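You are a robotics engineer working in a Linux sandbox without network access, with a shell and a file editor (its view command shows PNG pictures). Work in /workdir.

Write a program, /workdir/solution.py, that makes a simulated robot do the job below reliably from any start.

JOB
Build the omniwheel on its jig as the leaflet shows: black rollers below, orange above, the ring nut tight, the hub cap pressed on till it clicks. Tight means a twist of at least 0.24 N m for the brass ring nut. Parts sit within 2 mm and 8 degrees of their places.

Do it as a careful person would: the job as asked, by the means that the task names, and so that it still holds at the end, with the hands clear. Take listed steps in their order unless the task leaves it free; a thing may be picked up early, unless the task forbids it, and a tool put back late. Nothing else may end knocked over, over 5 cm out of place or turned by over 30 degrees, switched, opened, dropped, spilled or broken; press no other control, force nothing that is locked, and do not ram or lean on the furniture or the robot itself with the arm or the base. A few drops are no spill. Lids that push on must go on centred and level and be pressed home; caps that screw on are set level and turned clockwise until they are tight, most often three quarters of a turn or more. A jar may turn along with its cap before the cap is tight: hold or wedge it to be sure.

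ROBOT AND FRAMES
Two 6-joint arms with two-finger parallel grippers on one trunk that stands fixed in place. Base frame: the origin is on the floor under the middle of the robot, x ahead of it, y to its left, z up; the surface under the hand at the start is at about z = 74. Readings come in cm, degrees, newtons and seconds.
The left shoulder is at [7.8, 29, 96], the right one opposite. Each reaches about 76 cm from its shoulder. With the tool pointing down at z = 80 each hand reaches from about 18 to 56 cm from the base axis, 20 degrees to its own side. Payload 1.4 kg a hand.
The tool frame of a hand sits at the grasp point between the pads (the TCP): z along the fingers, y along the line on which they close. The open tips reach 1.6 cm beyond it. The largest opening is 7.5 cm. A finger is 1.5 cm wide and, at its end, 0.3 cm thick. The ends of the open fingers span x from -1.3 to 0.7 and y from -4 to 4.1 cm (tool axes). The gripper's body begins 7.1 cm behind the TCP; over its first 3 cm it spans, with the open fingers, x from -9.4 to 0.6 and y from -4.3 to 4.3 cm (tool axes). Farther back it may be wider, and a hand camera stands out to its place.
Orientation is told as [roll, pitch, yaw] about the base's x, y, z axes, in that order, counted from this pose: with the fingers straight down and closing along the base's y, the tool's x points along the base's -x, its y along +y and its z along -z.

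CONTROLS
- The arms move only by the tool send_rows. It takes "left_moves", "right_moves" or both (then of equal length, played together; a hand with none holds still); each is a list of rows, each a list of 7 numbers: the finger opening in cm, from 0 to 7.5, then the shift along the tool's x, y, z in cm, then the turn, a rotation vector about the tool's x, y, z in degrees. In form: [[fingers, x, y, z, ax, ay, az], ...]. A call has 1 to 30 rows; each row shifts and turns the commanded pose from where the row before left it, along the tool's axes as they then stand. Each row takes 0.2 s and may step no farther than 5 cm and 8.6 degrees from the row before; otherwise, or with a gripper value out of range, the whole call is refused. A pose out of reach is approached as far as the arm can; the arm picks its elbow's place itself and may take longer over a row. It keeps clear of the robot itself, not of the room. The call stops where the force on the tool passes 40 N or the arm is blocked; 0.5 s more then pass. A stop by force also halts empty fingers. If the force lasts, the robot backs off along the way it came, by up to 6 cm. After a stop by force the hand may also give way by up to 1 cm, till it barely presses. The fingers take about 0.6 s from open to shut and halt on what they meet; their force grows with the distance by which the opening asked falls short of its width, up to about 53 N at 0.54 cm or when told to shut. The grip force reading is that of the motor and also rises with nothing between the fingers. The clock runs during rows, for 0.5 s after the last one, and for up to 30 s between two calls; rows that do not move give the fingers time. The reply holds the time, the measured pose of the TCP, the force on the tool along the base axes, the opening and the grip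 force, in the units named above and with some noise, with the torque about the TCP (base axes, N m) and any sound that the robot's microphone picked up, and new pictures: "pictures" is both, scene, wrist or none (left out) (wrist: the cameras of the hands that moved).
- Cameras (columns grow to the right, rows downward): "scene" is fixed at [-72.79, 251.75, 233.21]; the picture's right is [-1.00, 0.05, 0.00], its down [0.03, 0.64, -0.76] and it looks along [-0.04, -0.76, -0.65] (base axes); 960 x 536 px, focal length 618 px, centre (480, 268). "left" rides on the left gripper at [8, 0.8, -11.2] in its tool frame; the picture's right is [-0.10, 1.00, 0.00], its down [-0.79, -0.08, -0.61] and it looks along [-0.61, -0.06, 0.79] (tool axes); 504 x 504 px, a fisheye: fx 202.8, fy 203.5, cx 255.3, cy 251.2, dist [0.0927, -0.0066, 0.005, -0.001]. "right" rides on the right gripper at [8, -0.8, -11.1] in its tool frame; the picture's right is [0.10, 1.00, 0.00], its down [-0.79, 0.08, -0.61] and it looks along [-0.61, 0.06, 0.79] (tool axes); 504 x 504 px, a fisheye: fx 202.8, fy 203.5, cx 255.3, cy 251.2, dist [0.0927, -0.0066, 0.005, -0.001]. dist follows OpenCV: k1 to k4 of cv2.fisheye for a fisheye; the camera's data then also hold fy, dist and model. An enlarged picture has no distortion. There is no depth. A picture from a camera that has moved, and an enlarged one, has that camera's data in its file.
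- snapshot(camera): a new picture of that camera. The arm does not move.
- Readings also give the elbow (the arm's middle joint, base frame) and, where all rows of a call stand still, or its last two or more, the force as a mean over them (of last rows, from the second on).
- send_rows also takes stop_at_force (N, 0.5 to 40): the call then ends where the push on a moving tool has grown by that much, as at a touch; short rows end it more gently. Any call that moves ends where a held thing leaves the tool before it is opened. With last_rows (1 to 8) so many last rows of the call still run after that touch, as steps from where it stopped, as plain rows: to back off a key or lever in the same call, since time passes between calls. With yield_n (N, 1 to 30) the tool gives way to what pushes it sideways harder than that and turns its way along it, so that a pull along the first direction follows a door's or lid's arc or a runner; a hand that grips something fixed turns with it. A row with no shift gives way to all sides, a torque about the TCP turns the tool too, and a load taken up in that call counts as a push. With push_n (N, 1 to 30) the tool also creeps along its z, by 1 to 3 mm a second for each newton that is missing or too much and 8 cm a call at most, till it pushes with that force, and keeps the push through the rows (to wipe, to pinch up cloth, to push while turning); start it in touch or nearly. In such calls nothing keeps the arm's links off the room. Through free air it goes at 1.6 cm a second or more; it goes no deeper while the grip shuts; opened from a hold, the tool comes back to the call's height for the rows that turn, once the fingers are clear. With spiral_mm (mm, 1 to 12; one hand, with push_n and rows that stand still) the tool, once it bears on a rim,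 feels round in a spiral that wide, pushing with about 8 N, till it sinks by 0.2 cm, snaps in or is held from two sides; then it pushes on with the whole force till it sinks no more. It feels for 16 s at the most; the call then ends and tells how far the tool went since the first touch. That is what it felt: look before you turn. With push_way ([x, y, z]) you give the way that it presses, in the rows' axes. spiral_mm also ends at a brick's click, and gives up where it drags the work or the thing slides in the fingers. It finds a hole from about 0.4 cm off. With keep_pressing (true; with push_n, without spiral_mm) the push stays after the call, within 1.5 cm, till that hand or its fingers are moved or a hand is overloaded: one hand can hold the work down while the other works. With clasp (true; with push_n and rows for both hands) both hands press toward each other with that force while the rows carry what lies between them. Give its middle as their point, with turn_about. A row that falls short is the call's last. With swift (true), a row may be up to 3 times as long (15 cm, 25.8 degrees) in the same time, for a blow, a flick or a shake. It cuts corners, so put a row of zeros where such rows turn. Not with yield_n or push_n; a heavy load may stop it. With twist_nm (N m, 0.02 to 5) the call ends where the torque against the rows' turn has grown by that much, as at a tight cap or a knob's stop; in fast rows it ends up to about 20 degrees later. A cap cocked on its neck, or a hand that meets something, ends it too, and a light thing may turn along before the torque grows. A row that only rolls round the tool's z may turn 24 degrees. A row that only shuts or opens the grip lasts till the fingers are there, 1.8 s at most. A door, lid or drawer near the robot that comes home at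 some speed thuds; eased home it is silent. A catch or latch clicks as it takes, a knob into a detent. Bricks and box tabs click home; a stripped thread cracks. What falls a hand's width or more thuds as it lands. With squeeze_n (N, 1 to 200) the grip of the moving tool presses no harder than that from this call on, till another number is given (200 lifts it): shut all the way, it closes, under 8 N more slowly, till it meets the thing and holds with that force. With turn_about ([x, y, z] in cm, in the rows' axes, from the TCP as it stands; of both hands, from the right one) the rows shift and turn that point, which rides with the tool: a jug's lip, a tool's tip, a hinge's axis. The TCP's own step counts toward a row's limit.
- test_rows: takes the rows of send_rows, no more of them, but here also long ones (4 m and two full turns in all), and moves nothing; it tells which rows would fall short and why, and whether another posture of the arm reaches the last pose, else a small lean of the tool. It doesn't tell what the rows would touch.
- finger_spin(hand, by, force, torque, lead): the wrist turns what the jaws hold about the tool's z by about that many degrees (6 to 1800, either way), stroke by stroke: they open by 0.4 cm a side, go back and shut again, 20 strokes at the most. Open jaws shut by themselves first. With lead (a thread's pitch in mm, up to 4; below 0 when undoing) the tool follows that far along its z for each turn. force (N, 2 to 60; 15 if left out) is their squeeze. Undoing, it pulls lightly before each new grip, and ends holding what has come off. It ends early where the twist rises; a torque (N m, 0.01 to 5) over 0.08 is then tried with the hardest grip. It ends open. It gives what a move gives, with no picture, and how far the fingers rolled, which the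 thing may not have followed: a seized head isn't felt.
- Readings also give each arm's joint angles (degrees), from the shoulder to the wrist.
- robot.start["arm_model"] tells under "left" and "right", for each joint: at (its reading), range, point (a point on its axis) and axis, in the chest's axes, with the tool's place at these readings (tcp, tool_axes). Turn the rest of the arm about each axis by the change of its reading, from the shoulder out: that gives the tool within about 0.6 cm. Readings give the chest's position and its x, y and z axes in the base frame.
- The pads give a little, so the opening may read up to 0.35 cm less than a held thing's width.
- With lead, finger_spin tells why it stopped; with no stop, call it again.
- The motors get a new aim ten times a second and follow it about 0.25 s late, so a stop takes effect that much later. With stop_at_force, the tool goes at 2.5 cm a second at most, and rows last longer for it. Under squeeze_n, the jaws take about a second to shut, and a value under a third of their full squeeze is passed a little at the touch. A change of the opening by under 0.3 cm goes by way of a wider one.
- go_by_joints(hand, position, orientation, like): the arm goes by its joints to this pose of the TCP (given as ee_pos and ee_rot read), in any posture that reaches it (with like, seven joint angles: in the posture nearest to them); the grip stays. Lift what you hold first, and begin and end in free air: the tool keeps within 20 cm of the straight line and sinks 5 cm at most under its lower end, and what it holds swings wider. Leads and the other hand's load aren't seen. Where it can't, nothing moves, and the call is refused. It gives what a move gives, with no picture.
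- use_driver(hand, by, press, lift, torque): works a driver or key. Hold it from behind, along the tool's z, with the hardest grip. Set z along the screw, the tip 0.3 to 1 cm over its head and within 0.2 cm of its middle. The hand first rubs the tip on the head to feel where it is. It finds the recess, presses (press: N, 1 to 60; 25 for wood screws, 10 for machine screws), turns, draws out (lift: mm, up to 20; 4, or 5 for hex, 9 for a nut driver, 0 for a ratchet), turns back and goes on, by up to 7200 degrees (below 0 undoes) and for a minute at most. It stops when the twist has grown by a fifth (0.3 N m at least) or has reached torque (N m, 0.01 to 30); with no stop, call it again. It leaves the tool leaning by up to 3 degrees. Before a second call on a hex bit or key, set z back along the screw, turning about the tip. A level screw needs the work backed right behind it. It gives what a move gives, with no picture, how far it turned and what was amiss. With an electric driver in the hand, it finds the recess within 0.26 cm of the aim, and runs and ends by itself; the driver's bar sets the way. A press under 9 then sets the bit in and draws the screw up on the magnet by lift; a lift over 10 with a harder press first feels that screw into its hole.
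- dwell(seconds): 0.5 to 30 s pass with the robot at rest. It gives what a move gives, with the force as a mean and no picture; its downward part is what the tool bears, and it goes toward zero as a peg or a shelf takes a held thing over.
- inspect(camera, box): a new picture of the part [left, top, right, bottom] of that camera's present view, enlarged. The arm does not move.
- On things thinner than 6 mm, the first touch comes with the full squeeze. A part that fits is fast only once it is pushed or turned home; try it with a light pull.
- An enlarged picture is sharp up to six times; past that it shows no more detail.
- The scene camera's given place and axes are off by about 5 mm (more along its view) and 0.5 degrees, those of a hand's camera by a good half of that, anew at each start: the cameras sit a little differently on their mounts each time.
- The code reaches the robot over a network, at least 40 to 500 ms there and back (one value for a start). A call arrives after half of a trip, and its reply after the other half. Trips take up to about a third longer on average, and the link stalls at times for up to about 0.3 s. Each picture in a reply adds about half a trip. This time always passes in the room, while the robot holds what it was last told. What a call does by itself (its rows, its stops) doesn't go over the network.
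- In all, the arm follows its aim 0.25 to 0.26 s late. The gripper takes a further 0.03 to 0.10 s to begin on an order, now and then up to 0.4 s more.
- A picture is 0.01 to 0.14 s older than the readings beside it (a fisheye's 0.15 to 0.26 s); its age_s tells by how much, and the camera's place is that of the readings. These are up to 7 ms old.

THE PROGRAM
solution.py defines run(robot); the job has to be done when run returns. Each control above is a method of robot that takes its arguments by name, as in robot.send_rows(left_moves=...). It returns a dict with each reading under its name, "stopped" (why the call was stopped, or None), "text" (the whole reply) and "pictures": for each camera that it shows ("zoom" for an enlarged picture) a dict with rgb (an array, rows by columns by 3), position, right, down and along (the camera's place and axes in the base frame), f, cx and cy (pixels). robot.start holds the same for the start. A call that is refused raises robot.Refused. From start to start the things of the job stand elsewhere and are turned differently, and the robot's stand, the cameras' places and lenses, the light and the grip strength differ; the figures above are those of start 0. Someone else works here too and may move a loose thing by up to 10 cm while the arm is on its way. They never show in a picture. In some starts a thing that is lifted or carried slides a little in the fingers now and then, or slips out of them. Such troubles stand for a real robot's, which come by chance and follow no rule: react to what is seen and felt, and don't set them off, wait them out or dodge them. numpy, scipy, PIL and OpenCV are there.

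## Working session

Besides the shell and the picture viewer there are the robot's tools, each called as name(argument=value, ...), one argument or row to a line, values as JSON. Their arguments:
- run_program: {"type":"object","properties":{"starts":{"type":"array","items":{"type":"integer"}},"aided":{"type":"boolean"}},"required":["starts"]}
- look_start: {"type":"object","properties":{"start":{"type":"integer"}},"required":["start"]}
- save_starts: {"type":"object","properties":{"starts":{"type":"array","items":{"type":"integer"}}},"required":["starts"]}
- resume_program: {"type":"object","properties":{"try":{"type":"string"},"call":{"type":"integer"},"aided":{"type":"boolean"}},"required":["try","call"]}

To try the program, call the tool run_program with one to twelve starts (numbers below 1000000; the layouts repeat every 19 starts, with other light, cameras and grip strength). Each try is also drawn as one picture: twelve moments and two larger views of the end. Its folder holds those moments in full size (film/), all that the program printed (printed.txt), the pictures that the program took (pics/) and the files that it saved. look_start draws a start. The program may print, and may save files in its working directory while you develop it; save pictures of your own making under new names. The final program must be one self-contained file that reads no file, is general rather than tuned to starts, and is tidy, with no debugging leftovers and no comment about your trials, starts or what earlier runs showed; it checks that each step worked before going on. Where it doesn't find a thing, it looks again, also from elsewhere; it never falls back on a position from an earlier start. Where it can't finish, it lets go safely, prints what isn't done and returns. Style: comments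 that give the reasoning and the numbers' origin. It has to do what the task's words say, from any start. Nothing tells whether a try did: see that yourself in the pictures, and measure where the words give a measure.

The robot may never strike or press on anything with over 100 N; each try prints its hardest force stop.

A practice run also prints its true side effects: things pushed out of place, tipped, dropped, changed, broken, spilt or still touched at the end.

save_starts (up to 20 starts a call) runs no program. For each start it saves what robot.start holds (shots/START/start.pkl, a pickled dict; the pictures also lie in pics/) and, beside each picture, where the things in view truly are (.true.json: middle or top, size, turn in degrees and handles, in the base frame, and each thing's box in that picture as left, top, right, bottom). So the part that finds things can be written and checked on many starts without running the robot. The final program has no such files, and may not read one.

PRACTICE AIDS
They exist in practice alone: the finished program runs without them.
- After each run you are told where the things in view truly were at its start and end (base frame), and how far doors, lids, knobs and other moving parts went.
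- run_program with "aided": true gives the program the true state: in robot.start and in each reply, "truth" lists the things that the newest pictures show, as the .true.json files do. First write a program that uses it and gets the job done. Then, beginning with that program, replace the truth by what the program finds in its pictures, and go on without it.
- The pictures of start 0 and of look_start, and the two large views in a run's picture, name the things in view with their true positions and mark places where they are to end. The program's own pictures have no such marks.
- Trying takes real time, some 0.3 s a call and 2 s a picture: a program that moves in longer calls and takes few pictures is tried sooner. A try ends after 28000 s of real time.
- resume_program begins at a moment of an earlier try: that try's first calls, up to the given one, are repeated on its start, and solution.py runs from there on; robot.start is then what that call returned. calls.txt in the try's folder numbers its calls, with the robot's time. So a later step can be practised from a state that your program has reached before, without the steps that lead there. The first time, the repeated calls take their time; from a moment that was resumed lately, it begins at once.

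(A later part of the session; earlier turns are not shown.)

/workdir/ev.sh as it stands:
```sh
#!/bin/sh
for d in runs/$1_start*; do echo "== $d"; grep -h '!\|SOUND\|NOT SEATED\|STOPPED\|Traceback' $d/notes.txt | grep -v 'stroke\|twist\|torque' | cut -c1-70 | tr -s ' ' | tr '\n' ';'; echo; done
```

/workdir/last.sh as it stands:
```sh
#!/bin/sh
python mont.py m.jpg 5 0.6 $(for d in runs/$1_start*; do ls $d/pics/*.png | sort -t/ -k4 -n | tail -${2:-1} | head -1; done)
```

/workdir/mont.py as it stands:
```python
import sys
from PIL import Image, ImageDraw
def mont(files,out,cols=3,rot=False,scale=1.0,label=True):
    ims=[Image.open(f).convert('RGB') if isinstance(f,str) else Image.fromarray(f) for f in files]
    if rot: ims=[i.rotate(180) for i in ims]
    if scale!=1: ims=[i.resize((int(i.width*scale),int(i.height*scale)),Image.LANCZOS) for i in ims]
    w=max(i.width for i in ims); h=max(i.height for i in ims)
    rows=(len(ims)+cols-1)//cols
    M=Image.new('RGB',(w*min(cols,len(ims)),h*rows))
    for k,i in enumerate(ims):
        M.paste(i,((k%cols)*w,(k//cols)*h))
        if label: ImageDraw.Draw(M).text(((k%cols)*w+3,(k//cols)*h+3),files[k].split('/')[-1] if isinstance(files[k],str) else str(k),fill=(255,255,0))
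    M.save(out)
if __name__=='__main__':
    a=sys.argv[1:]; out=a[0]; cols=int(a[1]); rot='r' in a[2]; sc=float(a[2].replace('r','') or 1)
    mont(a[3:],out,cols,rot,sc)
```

run_program(
  starts=[196,197,198,199,200,201,202,209,210,212,214,231],
)

```text
start 196: the program ran to its end; ended at 1758 s after 801 calls; force stops 0; side effects: none; picture: runs/051_start196/film.png
truly, at the start (base frame, cm): wheel hub middle [54.7, -33.8, 78.2], turned 177.0 degrees; grey lower disc middle [67.7, 21.4, 74.6], turned 89.0 degrees; white middle disc middle [64.0, 6.1, 75.1], turned -83.0 degrees; blue top disc middle [59.3, -14.4, 75.3], turned -59.0 degrees; black barrel roller middle [39.6, -9.7, 75.0], turned -122.0 degrees; black barrel roller middle [52.4, -3.5, 75.8], turned 151.0 degrees; black barrel roller middle [69.5, -6.3, 75.0], turned 71.0 degrees; black barrel roller middle [36.4, -0.9, 75.0], turned 144.0 degrees; black barrel roller middle [48.6, -9.8, 75.8], turned -50.0 degrees; black barrel roller middle [27.4, 13.0, 75.0], turned -152.0 degrees; orange barrel roller middle [42.8, 5.0, 75.0], turned -74.0 degrees; orange barrel roller middle [40.1, -15.0, 75.0], turned -17.0 degrees; orange barrel roller middle [61.6, -29.3, 75.0], turned -168.0 degrees; orange barrel roller middle [27.5, 0.4, 75.0], turned 90.0 degrees; orange barrel roller middle [34.7, -23.8, 75.0], turned -149.0 degrees; orange barrel roller middle [58.5, -24.7, 75.0], turned -15.0 degrees
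truly, at the end (base frame, cm): wheel hub middle [48.0, -5.0, 80.6], turned -92.0 degrees; grey lower disc middle [48.0, -5.0, 77.7], turned 26.0 degrees; white middle disc middle [48.0, -5.0, 79.5], turned -95.0 degrees; blue top disc middle [48.0, -5.0, 81.8], turned -34.0 degrees; black barrel roller middle [47.7, -9.0, 78.2], turned 176.0 degrees; black barrel roller middle [51.3, -7.2, 78.2], turned 56.0 degrees; black barrel roller middle [44.7, -2.8, 78.2], turned 56.0 degrees; black barrel roller middle [44.4, -6.7, 78.2], turned 116.0 degrees; orange barrel roller middle [44.0, -4.6, 80.4], turned 86.0 degrees; orange barrel roller middle [45.7, -8.3, 80.4], turned -35.0 degrees; orange barrel roller middle [52.0, -5.4, 80.4], turned -95.0 degrees; orange barrel roller middle [46.3, -1.3, 80.4], turned -155.0 degrees; orange barrel roller middle [49.7, -8.6, 80.4], turned -155.0 degrees; orange barrel roller middle [50.3, -1.7, 80.4], turned -35.0 degrees; brass ring nut middle [48.0, -5.0, 83.5], turned -9.0 degrees; red hub cap middle [48.0, -5.0, 84.9], turned 27.0 degrees
The omniwheel is built: all parts sit, the ring nut is tight and the hub cap is on.

start 197: the program ran to its end; ended at 1402 s after 766 calls; force stops 0; side effects: none; picture: runs/051_start197/film.png
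truly, at the start (base frame, cm): wheel hub middle [38.5, 22.1, 78.2], turned 79.0 degrees; grey lower disc middle [74.8, 28.8, 74.6], turned 168.0 degrees; white middle disc middle [61.5, 16.5, 75.1], turned -90.0 degrees; blue top disc middle [65.9, -9.1, 75.3], turned 103.0 degrees; black barrel roller middle [55.9, 25.8, 75.0], turned 136.0 degrees; black barrel roller middle [63.0, 1.3, 75.0], turned -29.0 degrees; black barrel roller middle [36.7, 29.5, 75.0], turned 41.0 degrees; black barrel roller middle [61.5, 27.3, 75.0], turned 161.0 degrees; black barrel roller middle [63.8, 5.9, 75.0], turned 16.0 degrees; black barrel roller middle [41.1, -4.4, 75.0], turned 1.0 degrees; orange barrel roller middle [51.4, -34.7, 75.0], turned 163.0 degrees; orange barrel roller middle [33.7, -8.2, 75.0], turned 161.0 degrees; orange barrel roller middle [53.1, 12.0, 75.0], turned -26.0 degrees; orange barrel roller middle [43.7, 13.0, 75.0], turned -174.0 degrees; orange barrel roller middle [36.8, 9.8, 75.0], turned 136.0 degrees; orange barrel roller middle [56.9, -20.7, 75.0], turned 44.0 degrees
truly, at the end (base frame, cm): grey lower disc middle [48.0, 5.0, 77.7], turned 88.0 degrees; white middle disc middle [48.0, 5.0, 79.5], turned -92.0 degrees; blue top disc middle [48.0, 5.0, 81.8], turned 148.0 degrees; black barrel roller middle [44.5, 3.0, 78.2], turned 118.0 degrees; black barrel roller middle [48.1, 9.0, 78.2], turned -2.0 degrees; black barrel roller middle [44.6, 7.1, 78.2], turned -122.0 degrees; black barrel roller middle [51.5, 6.9, 78.2], turned 118.0 degrees; black barrel roller middle [51.4, 2.8, 78.2], turned 58.0 degrees; black barrel roller middle [47.9, 1.0, 78.2], turned -2.0 degrees; orange barrel roller middle [49.9, 1.5, 80.4], turned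 -152.0 degrees; orange barrel roller middle [45.9, 1.6, 80.4], turned 148.0 degrees; orange barrel roller middle [52.0, 4.9, 80.4], turned -91.0 degrees; orange barrel roller middle [46.1, 8.5, 80.4], turned -152.0 degrees; orange barrel roller middle [44.0, 5.2, 80.4], turned 88.0 degrees; orange barrel roller middle [50.1, 8.4, 80.4], turned 148.0 degrees; brass ring nut middle [48.0, 5.0, 83.5], turned -164.0 degrees
The omniwheel is built: all parts sit, the ring nut is tight and the hub cap is on.

start 198: the program ran to its end; ended at 1397 s after 729 calls; force stops 0; side effects: none; picture: runs/051_start198/film.png
truly, at the start (base frame, cm): wheel hub middle [57.1, 8.7, 78.2], turned -46.0 degrees; grey lower disc middle [67.4, 36.3, 74.6], turned 2.0 degrees; white middle disc middle [67.5, 13.3, 75.1], turned -102.0 degrees; blue top disc middle [64.2, -2.4, 75.3], turned 145.0 degrees; black barrel roller middle [38.2, 17.9, 75.0], turned -59.0 degrees; black barrel roller middle [41.7, 37.7, 75.0], turned -11.0 degrees; black barrel roller middle [53.8, -4.6, 75.0], turned -29.0 degrees; black barrel roller middle [47.2, 9.6, 75.8], turned 82.0 degrees; black barrel roller middle [31.5, 28.8, 75.0], turned 53.0 degrees; black barrel roller middle [37.8, 3.6, 75.0], turned 95.0 degrees; orange barrel roller middle [43.5, -3.3, 75.0], turned -131.0 degrees; orange barrel roller middle [57.7, -36.9, 75.0], turned -95.0 degrees; orange barrel roller middle [35.3, -5.9, 75.0], turned 18.0 degrees; orange barrel roller middle [33.6, -18.3, 75.0], turned 158.0 degrees; orange barrel roller middle [30.3, 7.5, 75.0], turned 39.0 degrees; orange barrel roller middle [34.8, -24.1, 75.0], turned -83.0 degrees
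truly, at the end (base frame, cm): grey lower disc middle [48.0, 5.0, 77.7], turned -32.0 degrees; white middle disc middle [48.0, 5.0, 79.5], turned -93.0 degrees; blue top disc middle [48.0, 5.0, 81.8], turned 147.0 degrees; black barrel roller middle [47.9, 0.9, 78.2], turned -2.0 degrees; black barrel roller middle [51.5, 2.9, 78.2], turned 57.0 degrees; black barrel roller middle [44.5, 3.1, 78.2], turned 118.0 degrees; black barrel roller middle [44.6, 7.1, 78.2], turned -121.0 degrees; orange barrel roller middle [49.9, 1.5, 80.4], turned -153.0 degrees; orange barrel roller middle [52.0, 4.9, 80.4], turned 87.0 degrees; orange barrel roller middle [45.9, 1.6, 80.4], turned -32.0 degrees; orange barrel roller middle [50.1, 8.4, 80.4], turned 147.0 degrees; orange barrel roller middle [44.0, 5.1, 80.4], turned -93.0 degrees; orange barrel roller middle [46.1, 8.5, 80.4], turned 27.0 degrees; brass ring nut middle [48.0, 5.0, 83.5], turned -161.0 degrees; red hub cap middle [48.0, 5.0, 84.9], turned -96.0 degrees; orange ball middle [49.0, 39.0, 76.5], turned -90.0 degrees
The omniwheel is built: all parts sit, the ring nut is tight and the hub cap is on.

start 199: the program ran to its end; ended at 1318 s after 707 calls; force stops 0; side effects: none; picture: runs/051_start199/film.png
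truly, at the start (base frame, cm): wheel hub middle [37.7, 11.8, 78.2], turned -112.0 degrees; grey lower disc middle [66.5, 34.3, 74.6], turned 90.0 degrees; white middle disc middle [58.7, 22.6, 75.1], turned 3.0 degrees; blue top disc middle [59.5, 2.8, 75.3], turned -113.0 degrees; black barrel roller middle [68.4, 26.2, 75.0], turned 49.0 degrees; black barrel roller middle [61.8, 13.3, 75.0], turned -73.0 degrees; black barrel roller middle [57.5, 38.0, 75.0], turned -137.0 degrees; black barrel roller middle [69.5, 5.9, 75.0], turned 142.0 degrees; black barrel roller middle [35.2, 3.5, 75.0], turned -157.0 degrees; black barrel roller middle [28.7, 24.5, 75.0], turned 104.0 degrees; orange barrel roller middle [31.9, 13.2, 75.0], turned 81.0 degrees; orange barrel roller middle [51.5, -22.7, 75.0], turned -145.0 degrees; orange barrel roller middle [74.1, -17.4, 75.0], turned 132.0 degrees; orange barrel roller middle [70.6, 17.5, 75.0], turned 79.0 degrees; orange barrel roller middle [62.1, -9.0, 75.0], turned 120.0 degrees; orange barrel roller middle [37.9, -2.7, 75.0], turned -154.0 degrees
truly, at the end (base frame, cm): wheel hub middle [48.0, 10.0, 80.6], turned -92.0 degrees; grey lower disc middle [48.0, 10.0, 77.7], turned 85.0 degrees; white middle disc middle [48.0, 10.0, 79.5], turned -35.0 degrees; blue top disc middle [48.0, 10.0, 81.8], turned -95.0 degrees; black barrel roller middle [51.2, 7.7, 78.2], turned 55.0 degrees; black barrel roller middle [51.6, 11.7, 78.2], turned -65.0 degrees; black barrel roller middle [44.4, 8.2, 78.2], turned 115.0 degrees; black barrel roller middle [47.7, 6.0, 78.2], turned 175.0 degrees; black barrel roller middle [48.3, 14.0, 78.2], turned 175.0 degrees; black barrel roller middle [44.7, 12.2, 78.2],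 turned -125.0 degrees; orange barrel roller middle [46.3, 13.6, 80.4], turned -155.0 degrees; orange barrel roller middle [49.6, 6.3, 80.4], turned -154.0 degrees; orange barrel roller middle [52.0, 9.6, 80.4], turned -94.0 degrees; orange barrel roller middle [50.2, 13.3, 80.4], turned 145.0 degrees; orange barrel roller middle [45.7, 6.7, 80.4], turned 145.0 degrees; orange barrel roller middle [44.0, 10.3, 80.4], turned 85.0 degrees
The omniwheel is built: all parts sit, the ring nut is tight and the hub cap is on.

start 200: the program ran to its end; ended at 1438 s after 759 calls; force stops 0; side effects: none; picture: runs/051_start200/film.png
truly, at the start (base frame, cm): wheel hub middle [55.7, -22.5, 78.2], turned 12.0 degrees; grey lower disc middle [60.3, 22.2, 74.6], turned -75.0 degrees; white middle disc middle [28.6, 3.2, 75.1], turned 77.0 degrees; blue top disc middle [66.8, -0.4, 75.3], turned -118.0 degrees; black barrel roller middle [37.1, 19.4, 75.0], turned 61.0 degrees; black barrel roller middle [71.2, 21.6, 75.0], turned -32.0 degrees; black barrel roller middle [36.5, 24.7, 75.0], turned 99.0 degrees; black barrel roller middle [41.1, 31.2, 75.0], turned 32.0 degrees; black barrel roller middle [59.6, 5.6, 75.0], turned 106.0 degrees; black barrel roller middle [71.5, 33.9, 75.0], turned 158.0 degrees; orange barrel roller middle [38.2, 6.8, 75.0], turned -65.0 degrees; orange barrel roller middle [31.1, -11.2, 75.0], turned -62.0 degrees; orange barrel roller middle [59.8, -16.9, 75.0], turned 70.0 degrees; orange barrel roller middle [60.0, 10.0, 75.0], turned -85.0 degrees; orange barrel roller middle [36.2, 12.7, 75.0], turned 91.0 degrees; orange barrel roller middle [58.7, -11.9, 75.0], turned -26.0 degrees
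truly, at the end (base frame, cm): wheel hub middle [48.0, 10.0, 80.6], turned 88.0 degrees; grey lower disc middle [48.0, 10.0, 77.7], turned -93.0 degrees; white middle disc middle [48.0, 10.0, 79.5], turned 87.0 degrees; blue top disc middle [48.0, 10.0, 81.8], turned -93.0 degrees; black barrel roller middle [47.7, 6.0, 78.2], turned -3.0 degrees; black barrel roller middle [51.5, 11.8, 78.2], turned -63.0 degrees; black barrel roller middle [44.7, 12.2, 78.2], turned -123.0 degrees; black barrel roller middle [48.3, 13.9, 78.2], turned -3.0 degrees; black barrel roller middle [44.4, 8.1, 78.2], turned 117.0 degrees; orange barrel roller middle [44.0, 10.3, 80.4], turned -93.0 degrees; orange barrel roller middle [45.8, 6.7, 80.4], turned 147.0 degrees; orange barrel roller middle [49.7, 6.4, 80.4], turned 27.0 degrees; orange barrel roller middle [52.0, 9.7, 80.4], turned -94.0 degrees; orange barrel roller middle [46.2, 13.5, 80.4], turned -154.0 degrees; orange barrel roller middle [50.2, 13.4, 80.4], turned -33.0 degrees; brass ring nut middle [48.0, 10.0, 83.5], turned -111.0 degrees
The omniwheel is built: all parts sit, the ring nut is tight and the hub cap is on.

start 201: the program ran to its end; ended at 1608 s after 892 calls; force stops 0; side effects: none; picture: runs/051_start201/film.png
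truly, at the start (base frame, cm): wheel hub middle [39.2, 18.3, 78.2], turned 170.0 degrees; grey lower disc middle [64.6, 34.4, 74.6], turned -86.0 degrees; white middle disc middle [60.3, 19.3, 75.1], turned -86.0 degrees; blue top disc middle [58.7, -3.7, 75.3], turned -179.0 degrees; black barrel roller middle [55.7, 37.8, 75.0], turned -110.0 degrees; black barrel roller middle [70.1, 11.4, 75.0], turned -47.0 degrees; black barrel roller middle [47.0, 14.0, 75.8], turned 28.0 degrees; black barrel roller middle [39.0, 41.5, 75.0], turned 88.0 degrees; black barrel roller middle [56.0, 31.2, 75.0], turned -139.0 degrees; black barrel roller middle [64.5, 9.0, 75.0], turned -100.0 degrees; orange barrel roller middle [68.7, -3.0, 75.0], turned 41.0 degrees; orange barrel roller middle [37.7, -10.6, 75.0], turned 159.0 degrees; orange barrel roller middle [62.0, -27.8, 75.0], turned 173.0 degrees; orange barrel roller middle [55.4, -21.9, 75.0], turned 102.0 degrees; orange barrel roller middle [58.3, 8.9, 75.0], turned -133.0 degrees; orange barrel roller middle [60.1, -12.9, 75.0], turned -90.0 degrees
truly, at the end (base frame, cm): wheel hub middle [48.0, 10.0, 80.6], turned -152.0 degrees; grey lower disc middle [48.0, 10.0, 77.7], turned -91.0 degrees; white middle disc middle [48.0, 10.0, 79.5], turned -91.0 degrees; blue top disc middle [48.0, 10.0, 81.8], turned -151.0 degrees; black barrel roller middle [48.1, 14.0, 78.2], turned -1.0 degrees; black barrel roller middle [44.6, 12.0, 78.2], turned -121.0 degrees; black barrel roller middle [44.6, 8.0, 78.2], turned -61.0 degrees; orange barrel roller middle [50.1, 13.4, 80.4], turned -31.0 degrees; orange barrel roller middle [44.0, 10.1, 80.4], turned -91.0 degrees; orange barrel roller middle [50.0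, 6.5, 80.4], turned -151.0 degrees; orange barrel roller middle [46.0, 6.6, 80.4], turned -31.0 degrees; orange barrel roller middle [52.0, 9.9, 80.4], turned 89.0 degrees; orange barrel roller middle [46.1, 13.5, 80.4], turned 29.0 degrees; brass ring nut middle [48.0, 10.0, 83.5], turned 113.0 degrees; red hub cap middle [48.0, 10.0, 84.9], turned 116.0 degrees; orange ball middle [49.0, 44.0, 76.5], turned -90.0 degrees
The omniwheel is built: all parts sit, the ring nut is tight and the hub cap is on.

start 202: the program ran to its end; ended at 1484 s after 830 calls; force stops 0; side effects: none; picture: runs/051_start202/film.png
truly, at the start (base frame, cm): wheel hub middle [37.5, 15.1, 78.2], turned -14.0 degrees; grey lower disc middle [71.2, 33.6, 74.6], turned 165.0 degrees; white middle disc middle [67.4, 16.8, 75.1], turned -87.0 degrees; blue top disc middle [71.3, -4.0, 75.3], turned 151.0 degrees; black barrel roller middle [45.9, 7.8, 75.0], turned 157.0 degrees; black barrel roller middle [51.7, -4.5, 75.0], turned 39.0 degrees; black barrel roller middle [69.1, 7.4, 75.0], turned -35.0 degrees; black barrel roller middle [43.4, 14.8, 75.0], turned -89.0 degrees; black barrel roller middle [59.5, -3.1, 75.0], turned -162.0 degrees; black barrel roller middle [40.5, 23.1, 75.0], turned 40.0 degrees; orange barrel roller middle [45.5, -0.7, 75.0], turned -54.0 degrees; orange barrel roller middle [65.6, -20.6, 75.0], turned -80.0 degrees; orange barrel roller middle [44.1, -15.3, 75.0], turned -68.0 degrees; orange barrel roller middle [47.9, -32.0, 75.0], turned 12.0 degrees; orange barrel roller middle [56.7, -30.6, 75.0], turned 54.0 degrees; orange barrel roller middle [38.5, -18.8, 75.0], turned -99.0 degrees
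truly, at the end (base frame, cm): grey lower disc middle [53.0, 5.0, 77.7], turned 145.0 degrees; white middle disc middle [53.0, 5.0, 79.5], turned -95.0 degrees; blue top disc middle [53.0, 5.0, 81.8], turned -155.0 degrees; black barrel roller middle [49.4, 3.3, 78.2], turned 115.0 degrees; black barrel roller middle [49.8, 7.3, 78.2], turned 54.0 degrees; black barrel roller middle [56.2, 2.7, 78.2], turned 55.0 degrees; black barrel roller middle [56.7, 6.6, 78.2], turned 115.0 degrees; black barrel roller middle [52.7, 1.0, 78.2], turned -5.0 degrees; orange barrel roller middle [49.0, 5.4, 80.4], turned -95.0 degrees; orange barrel roller middle [57.0, 4.7, 80.4], turned -96.0 degrees; orange barrel roller middle [51.4, 8.6, 80.3], turned 24.0 degrees; orange barrel roller middle [54.7, 1.4, 80.4], turned 25.0 degrees; orange barrel roller middle [55.4, 8.2, 80.4], turned 144.0 degrees; orange barrel roller middle [50.7, 1.7, 80.4], turned 145.0 degrees; brass ring nut middle [53.0, 5.0, 83.5], turned -139.0 degrees; red hub cap middle [53.0, 5.0, 84.9], turned 123.0 degrees
The omniwheel is built: all parts sit, the ring nut is tight and the hub cap is on.

start 209: the program ran to its end; ended at 223 s after 141 calls; force stops 0; side effects: none; picture: runs/051_start209/film.png
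truly, at the start (base frame, cm): wheel hub middle [60.4, 8.2, 78.2], turned -154.0 degrees; grey lower disc middle [74.6, 32.0, 74.6], turned -1.0 degrees; white middle disc middle [60.3, 24.7, 75.1], turned 103.0 degrees; blue top disc middle [60.0, -1.3, 75.3], turned -87.0 degrees; black barrel roller middle [35.8, 6.2, 75.0], turned 169.0 degrees; black barrel roller middle [59.1, 36.0, 75.0], turned -117.0 degrees; black barrel roller middle [52.9, 11.5, 75.8], turned -1.0 degrees; black barrel roller middle [46.3, -0.6, 75.0], turned -13.0 degrees; black barrel roller middle [57.5, 41.9, 75.0], turned -35.0 degrees; orange barrel roller middle [70.1, -1.9, 75.0], turned -172.0 degrees; orange barrel roller middle [51.3, -28.9, 75.0], turned 74.0 degrees; orange barrel roller middle [57.0, -17.2, 75.0], turned -19.0 degrees; orange barrel roller middle [33.8, -14.8, 75.0], turned -138.0 degrees; orange barrel roller middle [59.0, -27.6, 75.0], turned 57.0 degrees; orange barrel roller middle [38.8, 10.9, 75.0], turned -120.0 degrees; brass ring nut middle [50.1, -19.3, 74.4], turned -64.0 degrees
truly, at the end (base frame, cm): wheel hub middle [48.0, 10.0, 80.6], turned -150.0 degrees; grey lower disc middle [82.5, 34.4, 74.6], turned -1.0 degrees; white middle disc middle [32.9, 18.8, 75.1], turned 98.0 degrees; blue top disc middle [60.0, -1.3, 75.3], turned -87.0 degrees; black barrel roller middle [59.1, 36.0, 75.0], turned -117.0 degrees; black barrel roller middle [37.7, -0.7, 75.0], turned -42.0 degrees; black barrel roller middle [58.8, 15.4, 75.0], turned 119.0 degrees; black barrel roller middle [46.3, -0.6, 75.0], turned -13.0 degrees; black barrel roller middle [57.5, 41.9, 75.0], turned -35.0 degrees; orange barrel roller middle [70.1, -1.9, 75.0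], turned -172.0 degrees; orange barrel roller middle [51.3, -28.9, 75.0], turned 74.0 degrees; orange barrel roller middle [57.0, -17.2, 75.0], turned -19.0 degrees; orange barrel roller middle [33.8, -14.8, 75.0], turned -138.0 degrees; orange barrel roller middle [59.0, -27.6, 75.0], turned 57.0 degrees; brass ring nut middle [50.1, -19.3, 74.4], turned -64.0 degrees; red hub cap middle [32.3, -4.6, 74.6], turned 111.0 degrees
Stopped: neither hand can get at the grey disc
Not fitted: grey disc, black roller, white disc, orange roller, blue disc, ring nut, hub cap

start 210: the program ran to its end; ended at 1237 s after 723 calls; force stops 0; side effects: none; picture: runs/051_start210/film.png
truly, at the start (base frame, cm): wheel hub middle [68.7, -32.5, 78.2], turned 33.0 degrees; grey lower disc middle [60.9, 26.9, 74.6], turned -89.0 degrees; white middle disc middle [62.2, 0.1, 75.1], turned -145.0 degrees; blue top disc middle [61.8, -18.6, 75.3], turned -88.0 degrees; black barrel roller middle [47.5, -1.0, 75.8], turned -17.0 degrees; black barrel roller middle [65.2, 11.4, 75.0], turned 173.0 degrees; black barrel roller middle [37.8, 10.0, 75.0], turned -14.0 degrees; black barrel roller middle [25.8, 18.0, 75.0], turned -79.0 degrees; black barrel roller middle [31.4, 7.0, 75.0], turned 13.0 degrees; black barrel roller middle [36.3, 15.1, 75.0], turned 135.0 degrees; orange barrel roller middle [34.4, -40.8, 75.0], turned -42.0 degrees; orange barrel roller middle [58.1, -29.2, 75.0], turned -43.0 degrees; orange barrel roller middle [65.7, -44.2, 75.0], turned 81.0 degrees; orange barrel roller middle [33.0, -10.7, 75.0], turned -72.0 degrees; orange barrel roller middle [46.6, -13.9, 75.0], turned -176.0 degrees; orange barrel roller middle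 [70.4, -20.6, 75.0], turned -102.0 degrees
truly, at the end (base frame, cm): wheel hub middle [48.0, -5.0, 80.6], turned 28.0 degrees; grey lower disc middle [48.0, -5.0, 77.7], turned -154.0 degrees; white middle disc middle [48.0, -5.0, 79.5], turned -155.0 degrees; blue top disc middle [48.0, -5.0, 81.8], turned -94.0 degrees; black barrel roller middle [48.3, -1.0, 78.2], turned -4.0 degrees; black barrel roller middle [51.3, -7.3, 78.2], turned -123.0 degrees; black barrel roller middle [47.7, -9.0, 78.2], turned -4.0 degrees; black barrel roller middle [44.7, -2.8, 78.2], turned -124.0 degrees; black barrel roller middle [44.4, -6.8, 78.2], turned -64.0 degrees; orange barrel roller middle [45.7, -8.3, 80.4], turned -35.0 degrees; orange barrel roller middle [49.7, -8.6, 80.4], turned 25.0 degrees; orange barrel roller middle [52.0, -5.3, 80.4], turned 86.0 degrees; orange barrel roller middle [44.0, -4.7, 80.4], turned -94.0 degrees; orange barrel roller middle [46.3, -1.4, 80.4], turned -155.0 degrees; orange barrel roller middle [50.2, -1.7, 80.4], turned -35.0 degrees; brass ring nut middle [48.0, -5.0, 83.5], turned 172.0 degrees
The omniwheel is built: all parts sit, the ring nut is tight and the hub cap is on.

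start 212: the program ran to its end; ended at 1311 s after 723 calls; force stops 0; side effects: none; picture: runs/051_start212/film.png
truly, at the start (base frame, cm): wheel hub middle [61.0, 13.0, 78.2], turned -123.0 degrees; grey lower disc middle [69.4, 39.4, 74.6], turned 130.0 degrees; white middle disc middle [61.0, 22.8, 75.1], turned -98.0 degrees; blue top disc middle [37.5, -25.2, 75.3], turned 18.0 degrees; black barrel roller middle [48.7, 5.2, 75.8], turned 129.0 degrees; black barrel roller middle [40.9, 27.5, 75.4], turned -37.0 degrees; black barrel roller middle [52.4, 9.9, 75.8], turned -154.0 degrees; black barrel roller middle [29.7, 30.8, 75.0], turned -28.0 degrees; black barrel roller middle [41.2, 33.1, 75.1], turned -177.0 degrees; black barrel roller middle [63.1, 2.4, 75.0], turned 100.0 degrees; orange barrel roller middle [67.3, 9.5, 75.0], turned 68.0 degrees; orange barrel roller middle [57.7, 3.6, 75.0], turned 15.0 degrees; orange barrel roller middle [35.9, 7.9, 75.0], turned 116.0 degrees; orange barrel roller middle [66.3, -3.8, 75.0], turned -28.0 degrees; orange barrel roller middle [36.6, -15.4, 75.0], turned -121.0 degrees; orange barrel roller middle [39.8, -2.7, 75.0], turned 149.0 degrees
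truly, at the end (base frame, cm): wheel hub middle [48.0, 10.0, 80.6], turned -92.0 degrees; grey lower disc middle [48.0, 10.0, 77.7], turned 146.0 degrees; white middle disc middle [48.0, 10.0, 79.5], turned -154.0 degrees; blue top disc middle [48.0, 10.0, 81.8], turned 86.0 degrees; black barrel roller middle [44.5, 8.2, 78.2], turned 116.0 degrees; black barrel roller middle [47.7, 6.0, 78.2], turned 176.0 degrees; black barrel roller middle [44.7, 12.3, 78.2], turned 56.0 degrees; black barrel roller middle [48.3, 13.9, 78.2], turned 176.0 degrees; black barrel roller middle [51.6, 11.7, 78.2], turned 116.0 degrees; orange barrel roller middle [50.3, 13.3, 80.4], turned -34.0 degrees; orange barrel roller middle [46.3, 13.6, 80.4], turned 26.0 degrees; orange barrel roller middle [44.0, 10.3, 80.4], turned 86.0 degrees; orange barrel roller middle [52.0, 9.7, 80.4], turned 85.0 degrees; orange barrel roller middle [49.7, 6.4, 80.4], turned -154.0 degrees; orange barrel roller middle [45.8, 6.7, 80.4], turned 146.0 degrees; brass ring nut middle [48.0, 10.0, 83.5], turned 59.0 degrees
The omniwheel is built: all parts sit, the ring nut is tight and the hub cap is on.

start 214: the program ran to its end; ended at 1426 s after 744 calls; force stops 0; side effects: none; picture: runs/051_start214/film.png
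truly, at the start (base frame, cm): wheel hub middle [60.3, -17.8, 78.2], turned -55.0 degrees; grey lower disc middle [60.6, 43.5, 74.6], turned -123.0 degrees; white middle disc middle [60.1, 23.9, 75.1], turned -88.0 degrees; blue top disc middle [62.1, -2.2, 75.3], turned -91.0 degrees; black barrel roller middle [39.9, 6.6, 75.0], turned 76.0 degrees; black barrel roller middle [38.5, 17.4, 75.0], turned -94.0 degrees; black barrel roller middle [57.6, 12.0, 75.0], turned -99.0 degrees; black barrel roller middle [73.6, 32.4, 75.0], turned -16.0 degrees; black barrel roller middle [48.8, 14.5, 75.8], turned -45.0 degrees; black barrel roller middle [49.0, -0.6, 75.1], turned 76.0 degrees; orange barrel roller middle [51.8, 7.5, 75.8], turned 129.0 degrees; orange barrel roller middle [67.4, -21.6, 75.0], turned -117.0 degrees; orange barrel roller middle [37.5, 1.2, 75.0], turned -85.0 degrees; orange barrel roller middle [44.1, -25.5, 75.0], turned -70.0 degrees; orange barrel roller middle [38.0, -7.4, 75.0], turned -107.0 degrees; orange barrel roller middle [63.8, 5.8, 75.0], turned -8.0 degrees
truly, at the end (base frame, cm): wheel hub middle [48.0, 10.0, 80.6], turned -32.0 degrees; grey lower disc middle [48.0, 10.0, 77.7], turned -152.0 degrees; white middle disc middle [48.0, 10.0, 79.5], turned -92.0 degrees; blue top disc middle [48.0, 10.0, 81.8], turned -92.0 degrees; black barrel roller middle [44.6, 12.1, 78.2], turned -123.0 degrees; black barrel roller middle [44.5, 8.1, 78.2], turned -62.0 degrees; black barrel roller middle [51.5, 11.8, 78.2], turned -62.0 degrees; black barrel roller middle [51.4, 7.9, 78.2], turned 58.0 degrees; black barrel roller middle [47.9, 6.0, 78.2], turned 177.0 degrees; black barrel roller middle [48.2, 14.0, 78.2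], turned 177.0 degrees; orange barrel roller middle [44.0, 10.1, 80.4], turned 88.0 degrees; orange barrel roller middle [49.9, 6.5, 80.4], turned -152.0 degrees; orange barrel roller middle [46.1, 13.5, 80.4], turned 29.0 degrees; orange barrel roller middle [50.1, 13.4, 80.4], turned -31.0 degrees; orange barrel roller middle [45.9, 6.6, 80.4], turned 148.0 degrees; orange barrel roller middle [52.0, 9.8, 80.4], turned -92.0 degrees
The omniwheel is built: all parts sit, the ring nut is tight and the hub cap is on.

start 231: the program ran to its end; ended at 1548 s after 856 calls; force stops 0; side effects: none; picture: runs/051_start231/film.png
truly, at the start (base frame, cm): wheel hub middle [61.0, 13.0, 78.2], turned -123.0 degrees; grey lower disc middle [69.4, 39.4, 74.6], turned 130.0 degrees; white middle disc middle [61.0, 22.8, 75.1], turned -98.0 degrees; blue top disc middle [37.5, -25.2, 75.3], turned 18.0 degrees; black barrel roller middle [48.7, 5.2, 75.8], turned 129.0 degrees; black barrel roller middle [40.9, 27.5, 75.4], turned -37.0 degrees; black barrel roller middle [52.4, 9.9, 75.8], turned -154.0 degrees; black barrel roller middle [29.7, 30.8, 75.0], turned -28.0 degrees; black barrel roller middle [41.2, 33.1, 75.1], turned -177.0 degrees; black barrel roller middle [63.1, 2.4, 75.0], turned 100.0 degrees; orange barrel roller middle [67.3, 9.5, 75.0], turned 68.0 degrees; orange barrel roller middle [57.7, 3.6, 75.0], turned 15.0 degrees; orange barrel roller middle [35.9, 7.9, 75.0], turned 116.0 degrees; orange barrel roller middle [66.3, -3.8, 75.0], turned -28.0 degrees; orange barrel roller middle [36.6, -15.4, 75.0], turned -121.0 degrees; orange barrel roller middle [39.8, -2.7, 75.0], turned 149.0 degrees
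truly, at the end (base frame, cm): wheel hub middle [48.0, 10.0, 80.6], turned -92.0 degrees; grey lower disc middle [48.0, 10.0, 77.7], turned 150.0 degrees; white middle disc middle [48.0, 10.0, 79.5], turned -151.0 degrees; blue top disc middle [48.0, 10.0, 81.8], turned 89.0 degrees; black barrel roller middle [44.6, 8.0, 78.2], turned 119.0 degrees; black barrel roller middle [48.0, 6.0, 78.2], turned 180.0 degrees; black barrel roller middle [44.6, 12.0, 78.2], turned 59.0 degrees; black barrel roller middle [48.0, 14.0, 78.2], turned 179.0 degrees; black barrel roller middle [51.5, 11.9, 78.2], turned 120.0 degrees; orange barrel roller middle [52.0, 9.9, 80.4], turned -91.0 degrees; orange barrel roller middle [46.0, 13.4, 80.4], turned 29.0 degrees; orange barrel roller middle [44.0, 10.0, 80.4], turned 89.0 degrees; orange barrel roller middle [50.0, 13.4, 80.4], turned -31.0 degrees; orange barrel roller middle [50.0, 6.5, 80.4], turned -151.0 degrees; orange barrel roller middle [45.9, 6.6, 80.4], turned 149.0 degrees; brass ring nut middle [48.0, 10.0, 83.5], turned 47.0 degrees
The omniwheel is built: all parts sit, the ring nut is tight and the hub cap is on.
```

```bash
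cd /workdir; tail -32 runs/051_start209/notes.txt | cut -c1-170; ./ev.sh 051 | cut -c1-500; ./last.sh 051; ls runs/051_start209/*.pkl | tail -30 | tr '\n' ' '
```

```text
[118 174]     glide [ 0.11  0.05 -1.67] err [-0.05 -0.01 -0.18] rot 0.24 F [2.5 0.4 0. ] Tz -0.02
[119 175]     glide [0.05 0.01 0.18] err [-0.02 -0.02 -0.13] rot 0.14 F [ 3.1 -0.5  0.3] Tz -0.01
[120 177]    fingers 0 -> 5.67 15.7
[122 184]     glide [-0.   -0.15 -1.24] err [0.01 0.05 0.33] rot 0.31 F [-3.5  0.6  0.1] Tz 0.05
[123 185]    fingers 7.11 -> 7.11 0.1
[124 187]     glide [-0.43  0.16  1.22] err [ 0.09 -0.01 -0.11] rot 0.3 F [-0.3 -0.2  0. ] Tz -0.02
[126 190]  measure grey disc left [73.4  33.09 74.13] [77.23 35.83 74.06] tilt 0.22 sup 0.07 col 0.31
[126 190]  refine grey disc left False sup 0.09 moved [0. 0. 0. 0. 0. 0.] at [73.4  33.09 74.13]
[132 196]  measure grey disc left [81.  35.5 74. ] [81.3  35.44 74.12] tilt 0.19 sup 0.65 col 0.79
[132 196]  measure grey disc left [81.  35.5 74. ] [81.3  35.44 74.12] tilt 0.19 sup 0.65 col 0.79
[132 196]  measure white disc left [81.  35.5 74. ] [81.26 35.43 73.3 ] tilt 0.17 sup 0.5 col 0.64
[134 200]  refine grey disc left True sup 0.65 moved [-0.02  0.    0.19  0.06 -0.25  0.15] at [81.29 35.44 74.31]
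[134 200] PLAN grey disc [81.29 35.44 74.31] NONE 0.0s
[134 200] PLAN grey disc [81.29 35.44 74.31] NONE 0.0s
[134 200] PLAN grey disc [81.29 35.44 74.31] NONE 0.0s
[134 200] REACH grey disc [81.28 35.44 74.96] axis -3.3 None
[136 205]  refine grey disc left True sup 0.65 moved [-0.19  0.03 -0.21 -0.01  0.27  0.01] at [81.1  35.48 74.1 ]
[136 205] PLAN grey disc [81.1  35.48 74.1 ] NONE 0.0s
[136 205] PLAN grey disc [81.1  35.48 74.1 ] NONE 0.0s
[136 205] PLAN grey disc [81.1  35.48 74.1 ] NONE 0.0s
[136 205] REACH grey disc [81.1  35.48 74.75] axis -3.33 None
[138 210]  refine grey disc left True sup 0.64 moved [0.   0.   0.06 0.   0.01 0.04] at [81.1  35.48 74.16]
[138 210] PLAN grey disc [81.1  35.48 74.16] NONE 0.1s
[138 210] PLAN grey disc [81.1  35.48 74.16] NONE 0.1s
[138 210] PLAN grey disc [81.1  35.48 74.16] NONE 0.1s
[138 210] REACH grey disc [81.1  35.48 74.81] axis -3.3 None
[140 215]  refine grey disc left True sup 0.64 moved [-0.    0.01 -0.01  0.01  0.01  0.01] at [81.1  35.5  74.15]
[140 215] PLAN grey disc [81.1  35.5  74.15] NONE 0.1s
[140 215] PLAN grey disc [81.1  35.5  74.15] NONE 0.1s
[140 215] PLAN grey disc [81.1  35.5  74.15] NONE 0.1s
[140 215] REACH grey disc [81.1 35.5 74.8] axis -3.29 None
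[141 223] END real 334 wait 177
== runs/051_start196
[77 137] !survey lacks;[302 614] !lineup none;[304 618] !lineup none;[304 618] !NOT INSERTED;[793 1740] SOUND heard snap;
== runs/051_start197
[81 112] !survey lacks;[299 507] !nopick;[758 1386] SOUND heard snap;
== runs/051_start198
[83 122] !survey lacks;[125 192] !nopick;[721 1381] SOUND heard snap;
== runs/051_start199
[79 108] !survey lacks;[313 518] STOPPED stopped in row 11 (left hand): the held thing lef;[313 518] !SLIPPED [53.19 16.99 88.26] 3.86;[699 1303] SOUND heard snap;
== runs/051_start200
[80 113] !survey lacks;[93 140] STOPPED stopped in row 11 (right hand): the held thing lef;[93 140] !SLIPPED [54.51 -7.59 82.98] 0.0;[162 260] !nopick;[523 915] !doubt orange roller 5 0.22 0.59 [ 0.15 -0. 0.57 -0.11 19;[523 915] !right_wheel;[530 926] !doubt orange roller 5 0.12 0.57 [ 0.15 0.01 0.56 0.07 20;[530 926] NOT SEATED orange roller;[751 1422] SOUND heard snap;
== runs/051_start201
[114 173] !survey lacks black roller;[261 431] !nopick;[377 607] !survey lacks;[524 862] !doubt orange roller 0 0.1 0.29 [ 0.25 0.19 0.43 0.02 0.;[524 862] !right_wheel;[532 875] !doubt orange roller 0 0.09 0.19 [-0.22 0.16 -0.07 0.01 -3;[550 911] NOT SEATED orange roller;[602 1001] !NOT INSERTED;[884 1593] SOUND heard snap;
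== runs/051_start202
[77 106] !survey lacks;[561 938] STOPPED stopped in row 11 (right hand): the held thing le;[561 938] !SLIPPED [58.3 -3.8 84.94] 0.0;[822 1469] SOUND heard snap;
== runs/051_start209
[74 97] !survey lacks;
== runs/051_start210
[91 125] !survey lacks;[221 338] !lineup none;[342 549] !lineup none;[715 1222] SOUND heard snap;
== runs/051_start212
[93 125] !survey lacks;[715 1296] SOUND heard snap;
== runs/051_start214
[85 126] !survey lacks;[190 319] !lineup none;[736 1410] SOUND heard snap;
== runs/051_start231
[87 122] !survey lacks;[307 494] !NOT INSERTED;[388 635] !doubt black roller 5 0.19 0.5 [ 0.14 -0.05 0.5 0.16 16.1;[388 635] !right_wheel;[395 645] !doubt black roller 5 0.15 0.42 [ 0.1 -0.05 0.5 0.07 12.;[395 645] NOT SEATED black roller;[400 652] !doubt black roller 5 0.17 0.47 [ 0.13 -0.06 0.49 0.15 13.;[400 652] !right_wheel;[407 662] !doubt black roller 5 0.13 0.44 [ 0.11 -0.04 0.51 0.22 13.;[407 662] NOT SEATED black roller;[848 1532] SOUND heard snap;
runs/051_start209/m126.pkl runs/051_start209/m132.pkl runs/051_start209/plan076.pkl runs/051_start209/plan088.pkl runs/051_start209/plan112.pkl runs/051_start209/plan114.pkl runs/051_start209/plan134.pkl runs/051_start209/plan136.pkl runs/051_start209/plan138.pkl runs/051_start209/plan140.pkl runs/051_start209/r076.pkl runs/051_start209/r078.pkl runs/051_start209/r088.pkl runs/051_start209/r090.pkl runs/051_start209/r112.pkl runs/051_start209/r114.pkl runs/051_start209/r116.pkl runs/051_start209/r126.pkl runs/051_start209/r134.pkl runs/051_start209/r136.pkl runs/051_start209/r138.pkl runs/051_start209/r140.pkl runs/051_start209/state074.pkl runs/051_start209/state086.pkl runs/051_start209/state110.pkl runs/051_start209/state124.pkl runs/051_start209/state132.pkl runs/051_start209/state134.pkl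 runs/051_start209/state136.pkl runs/051_start209/state138.pkl 
```

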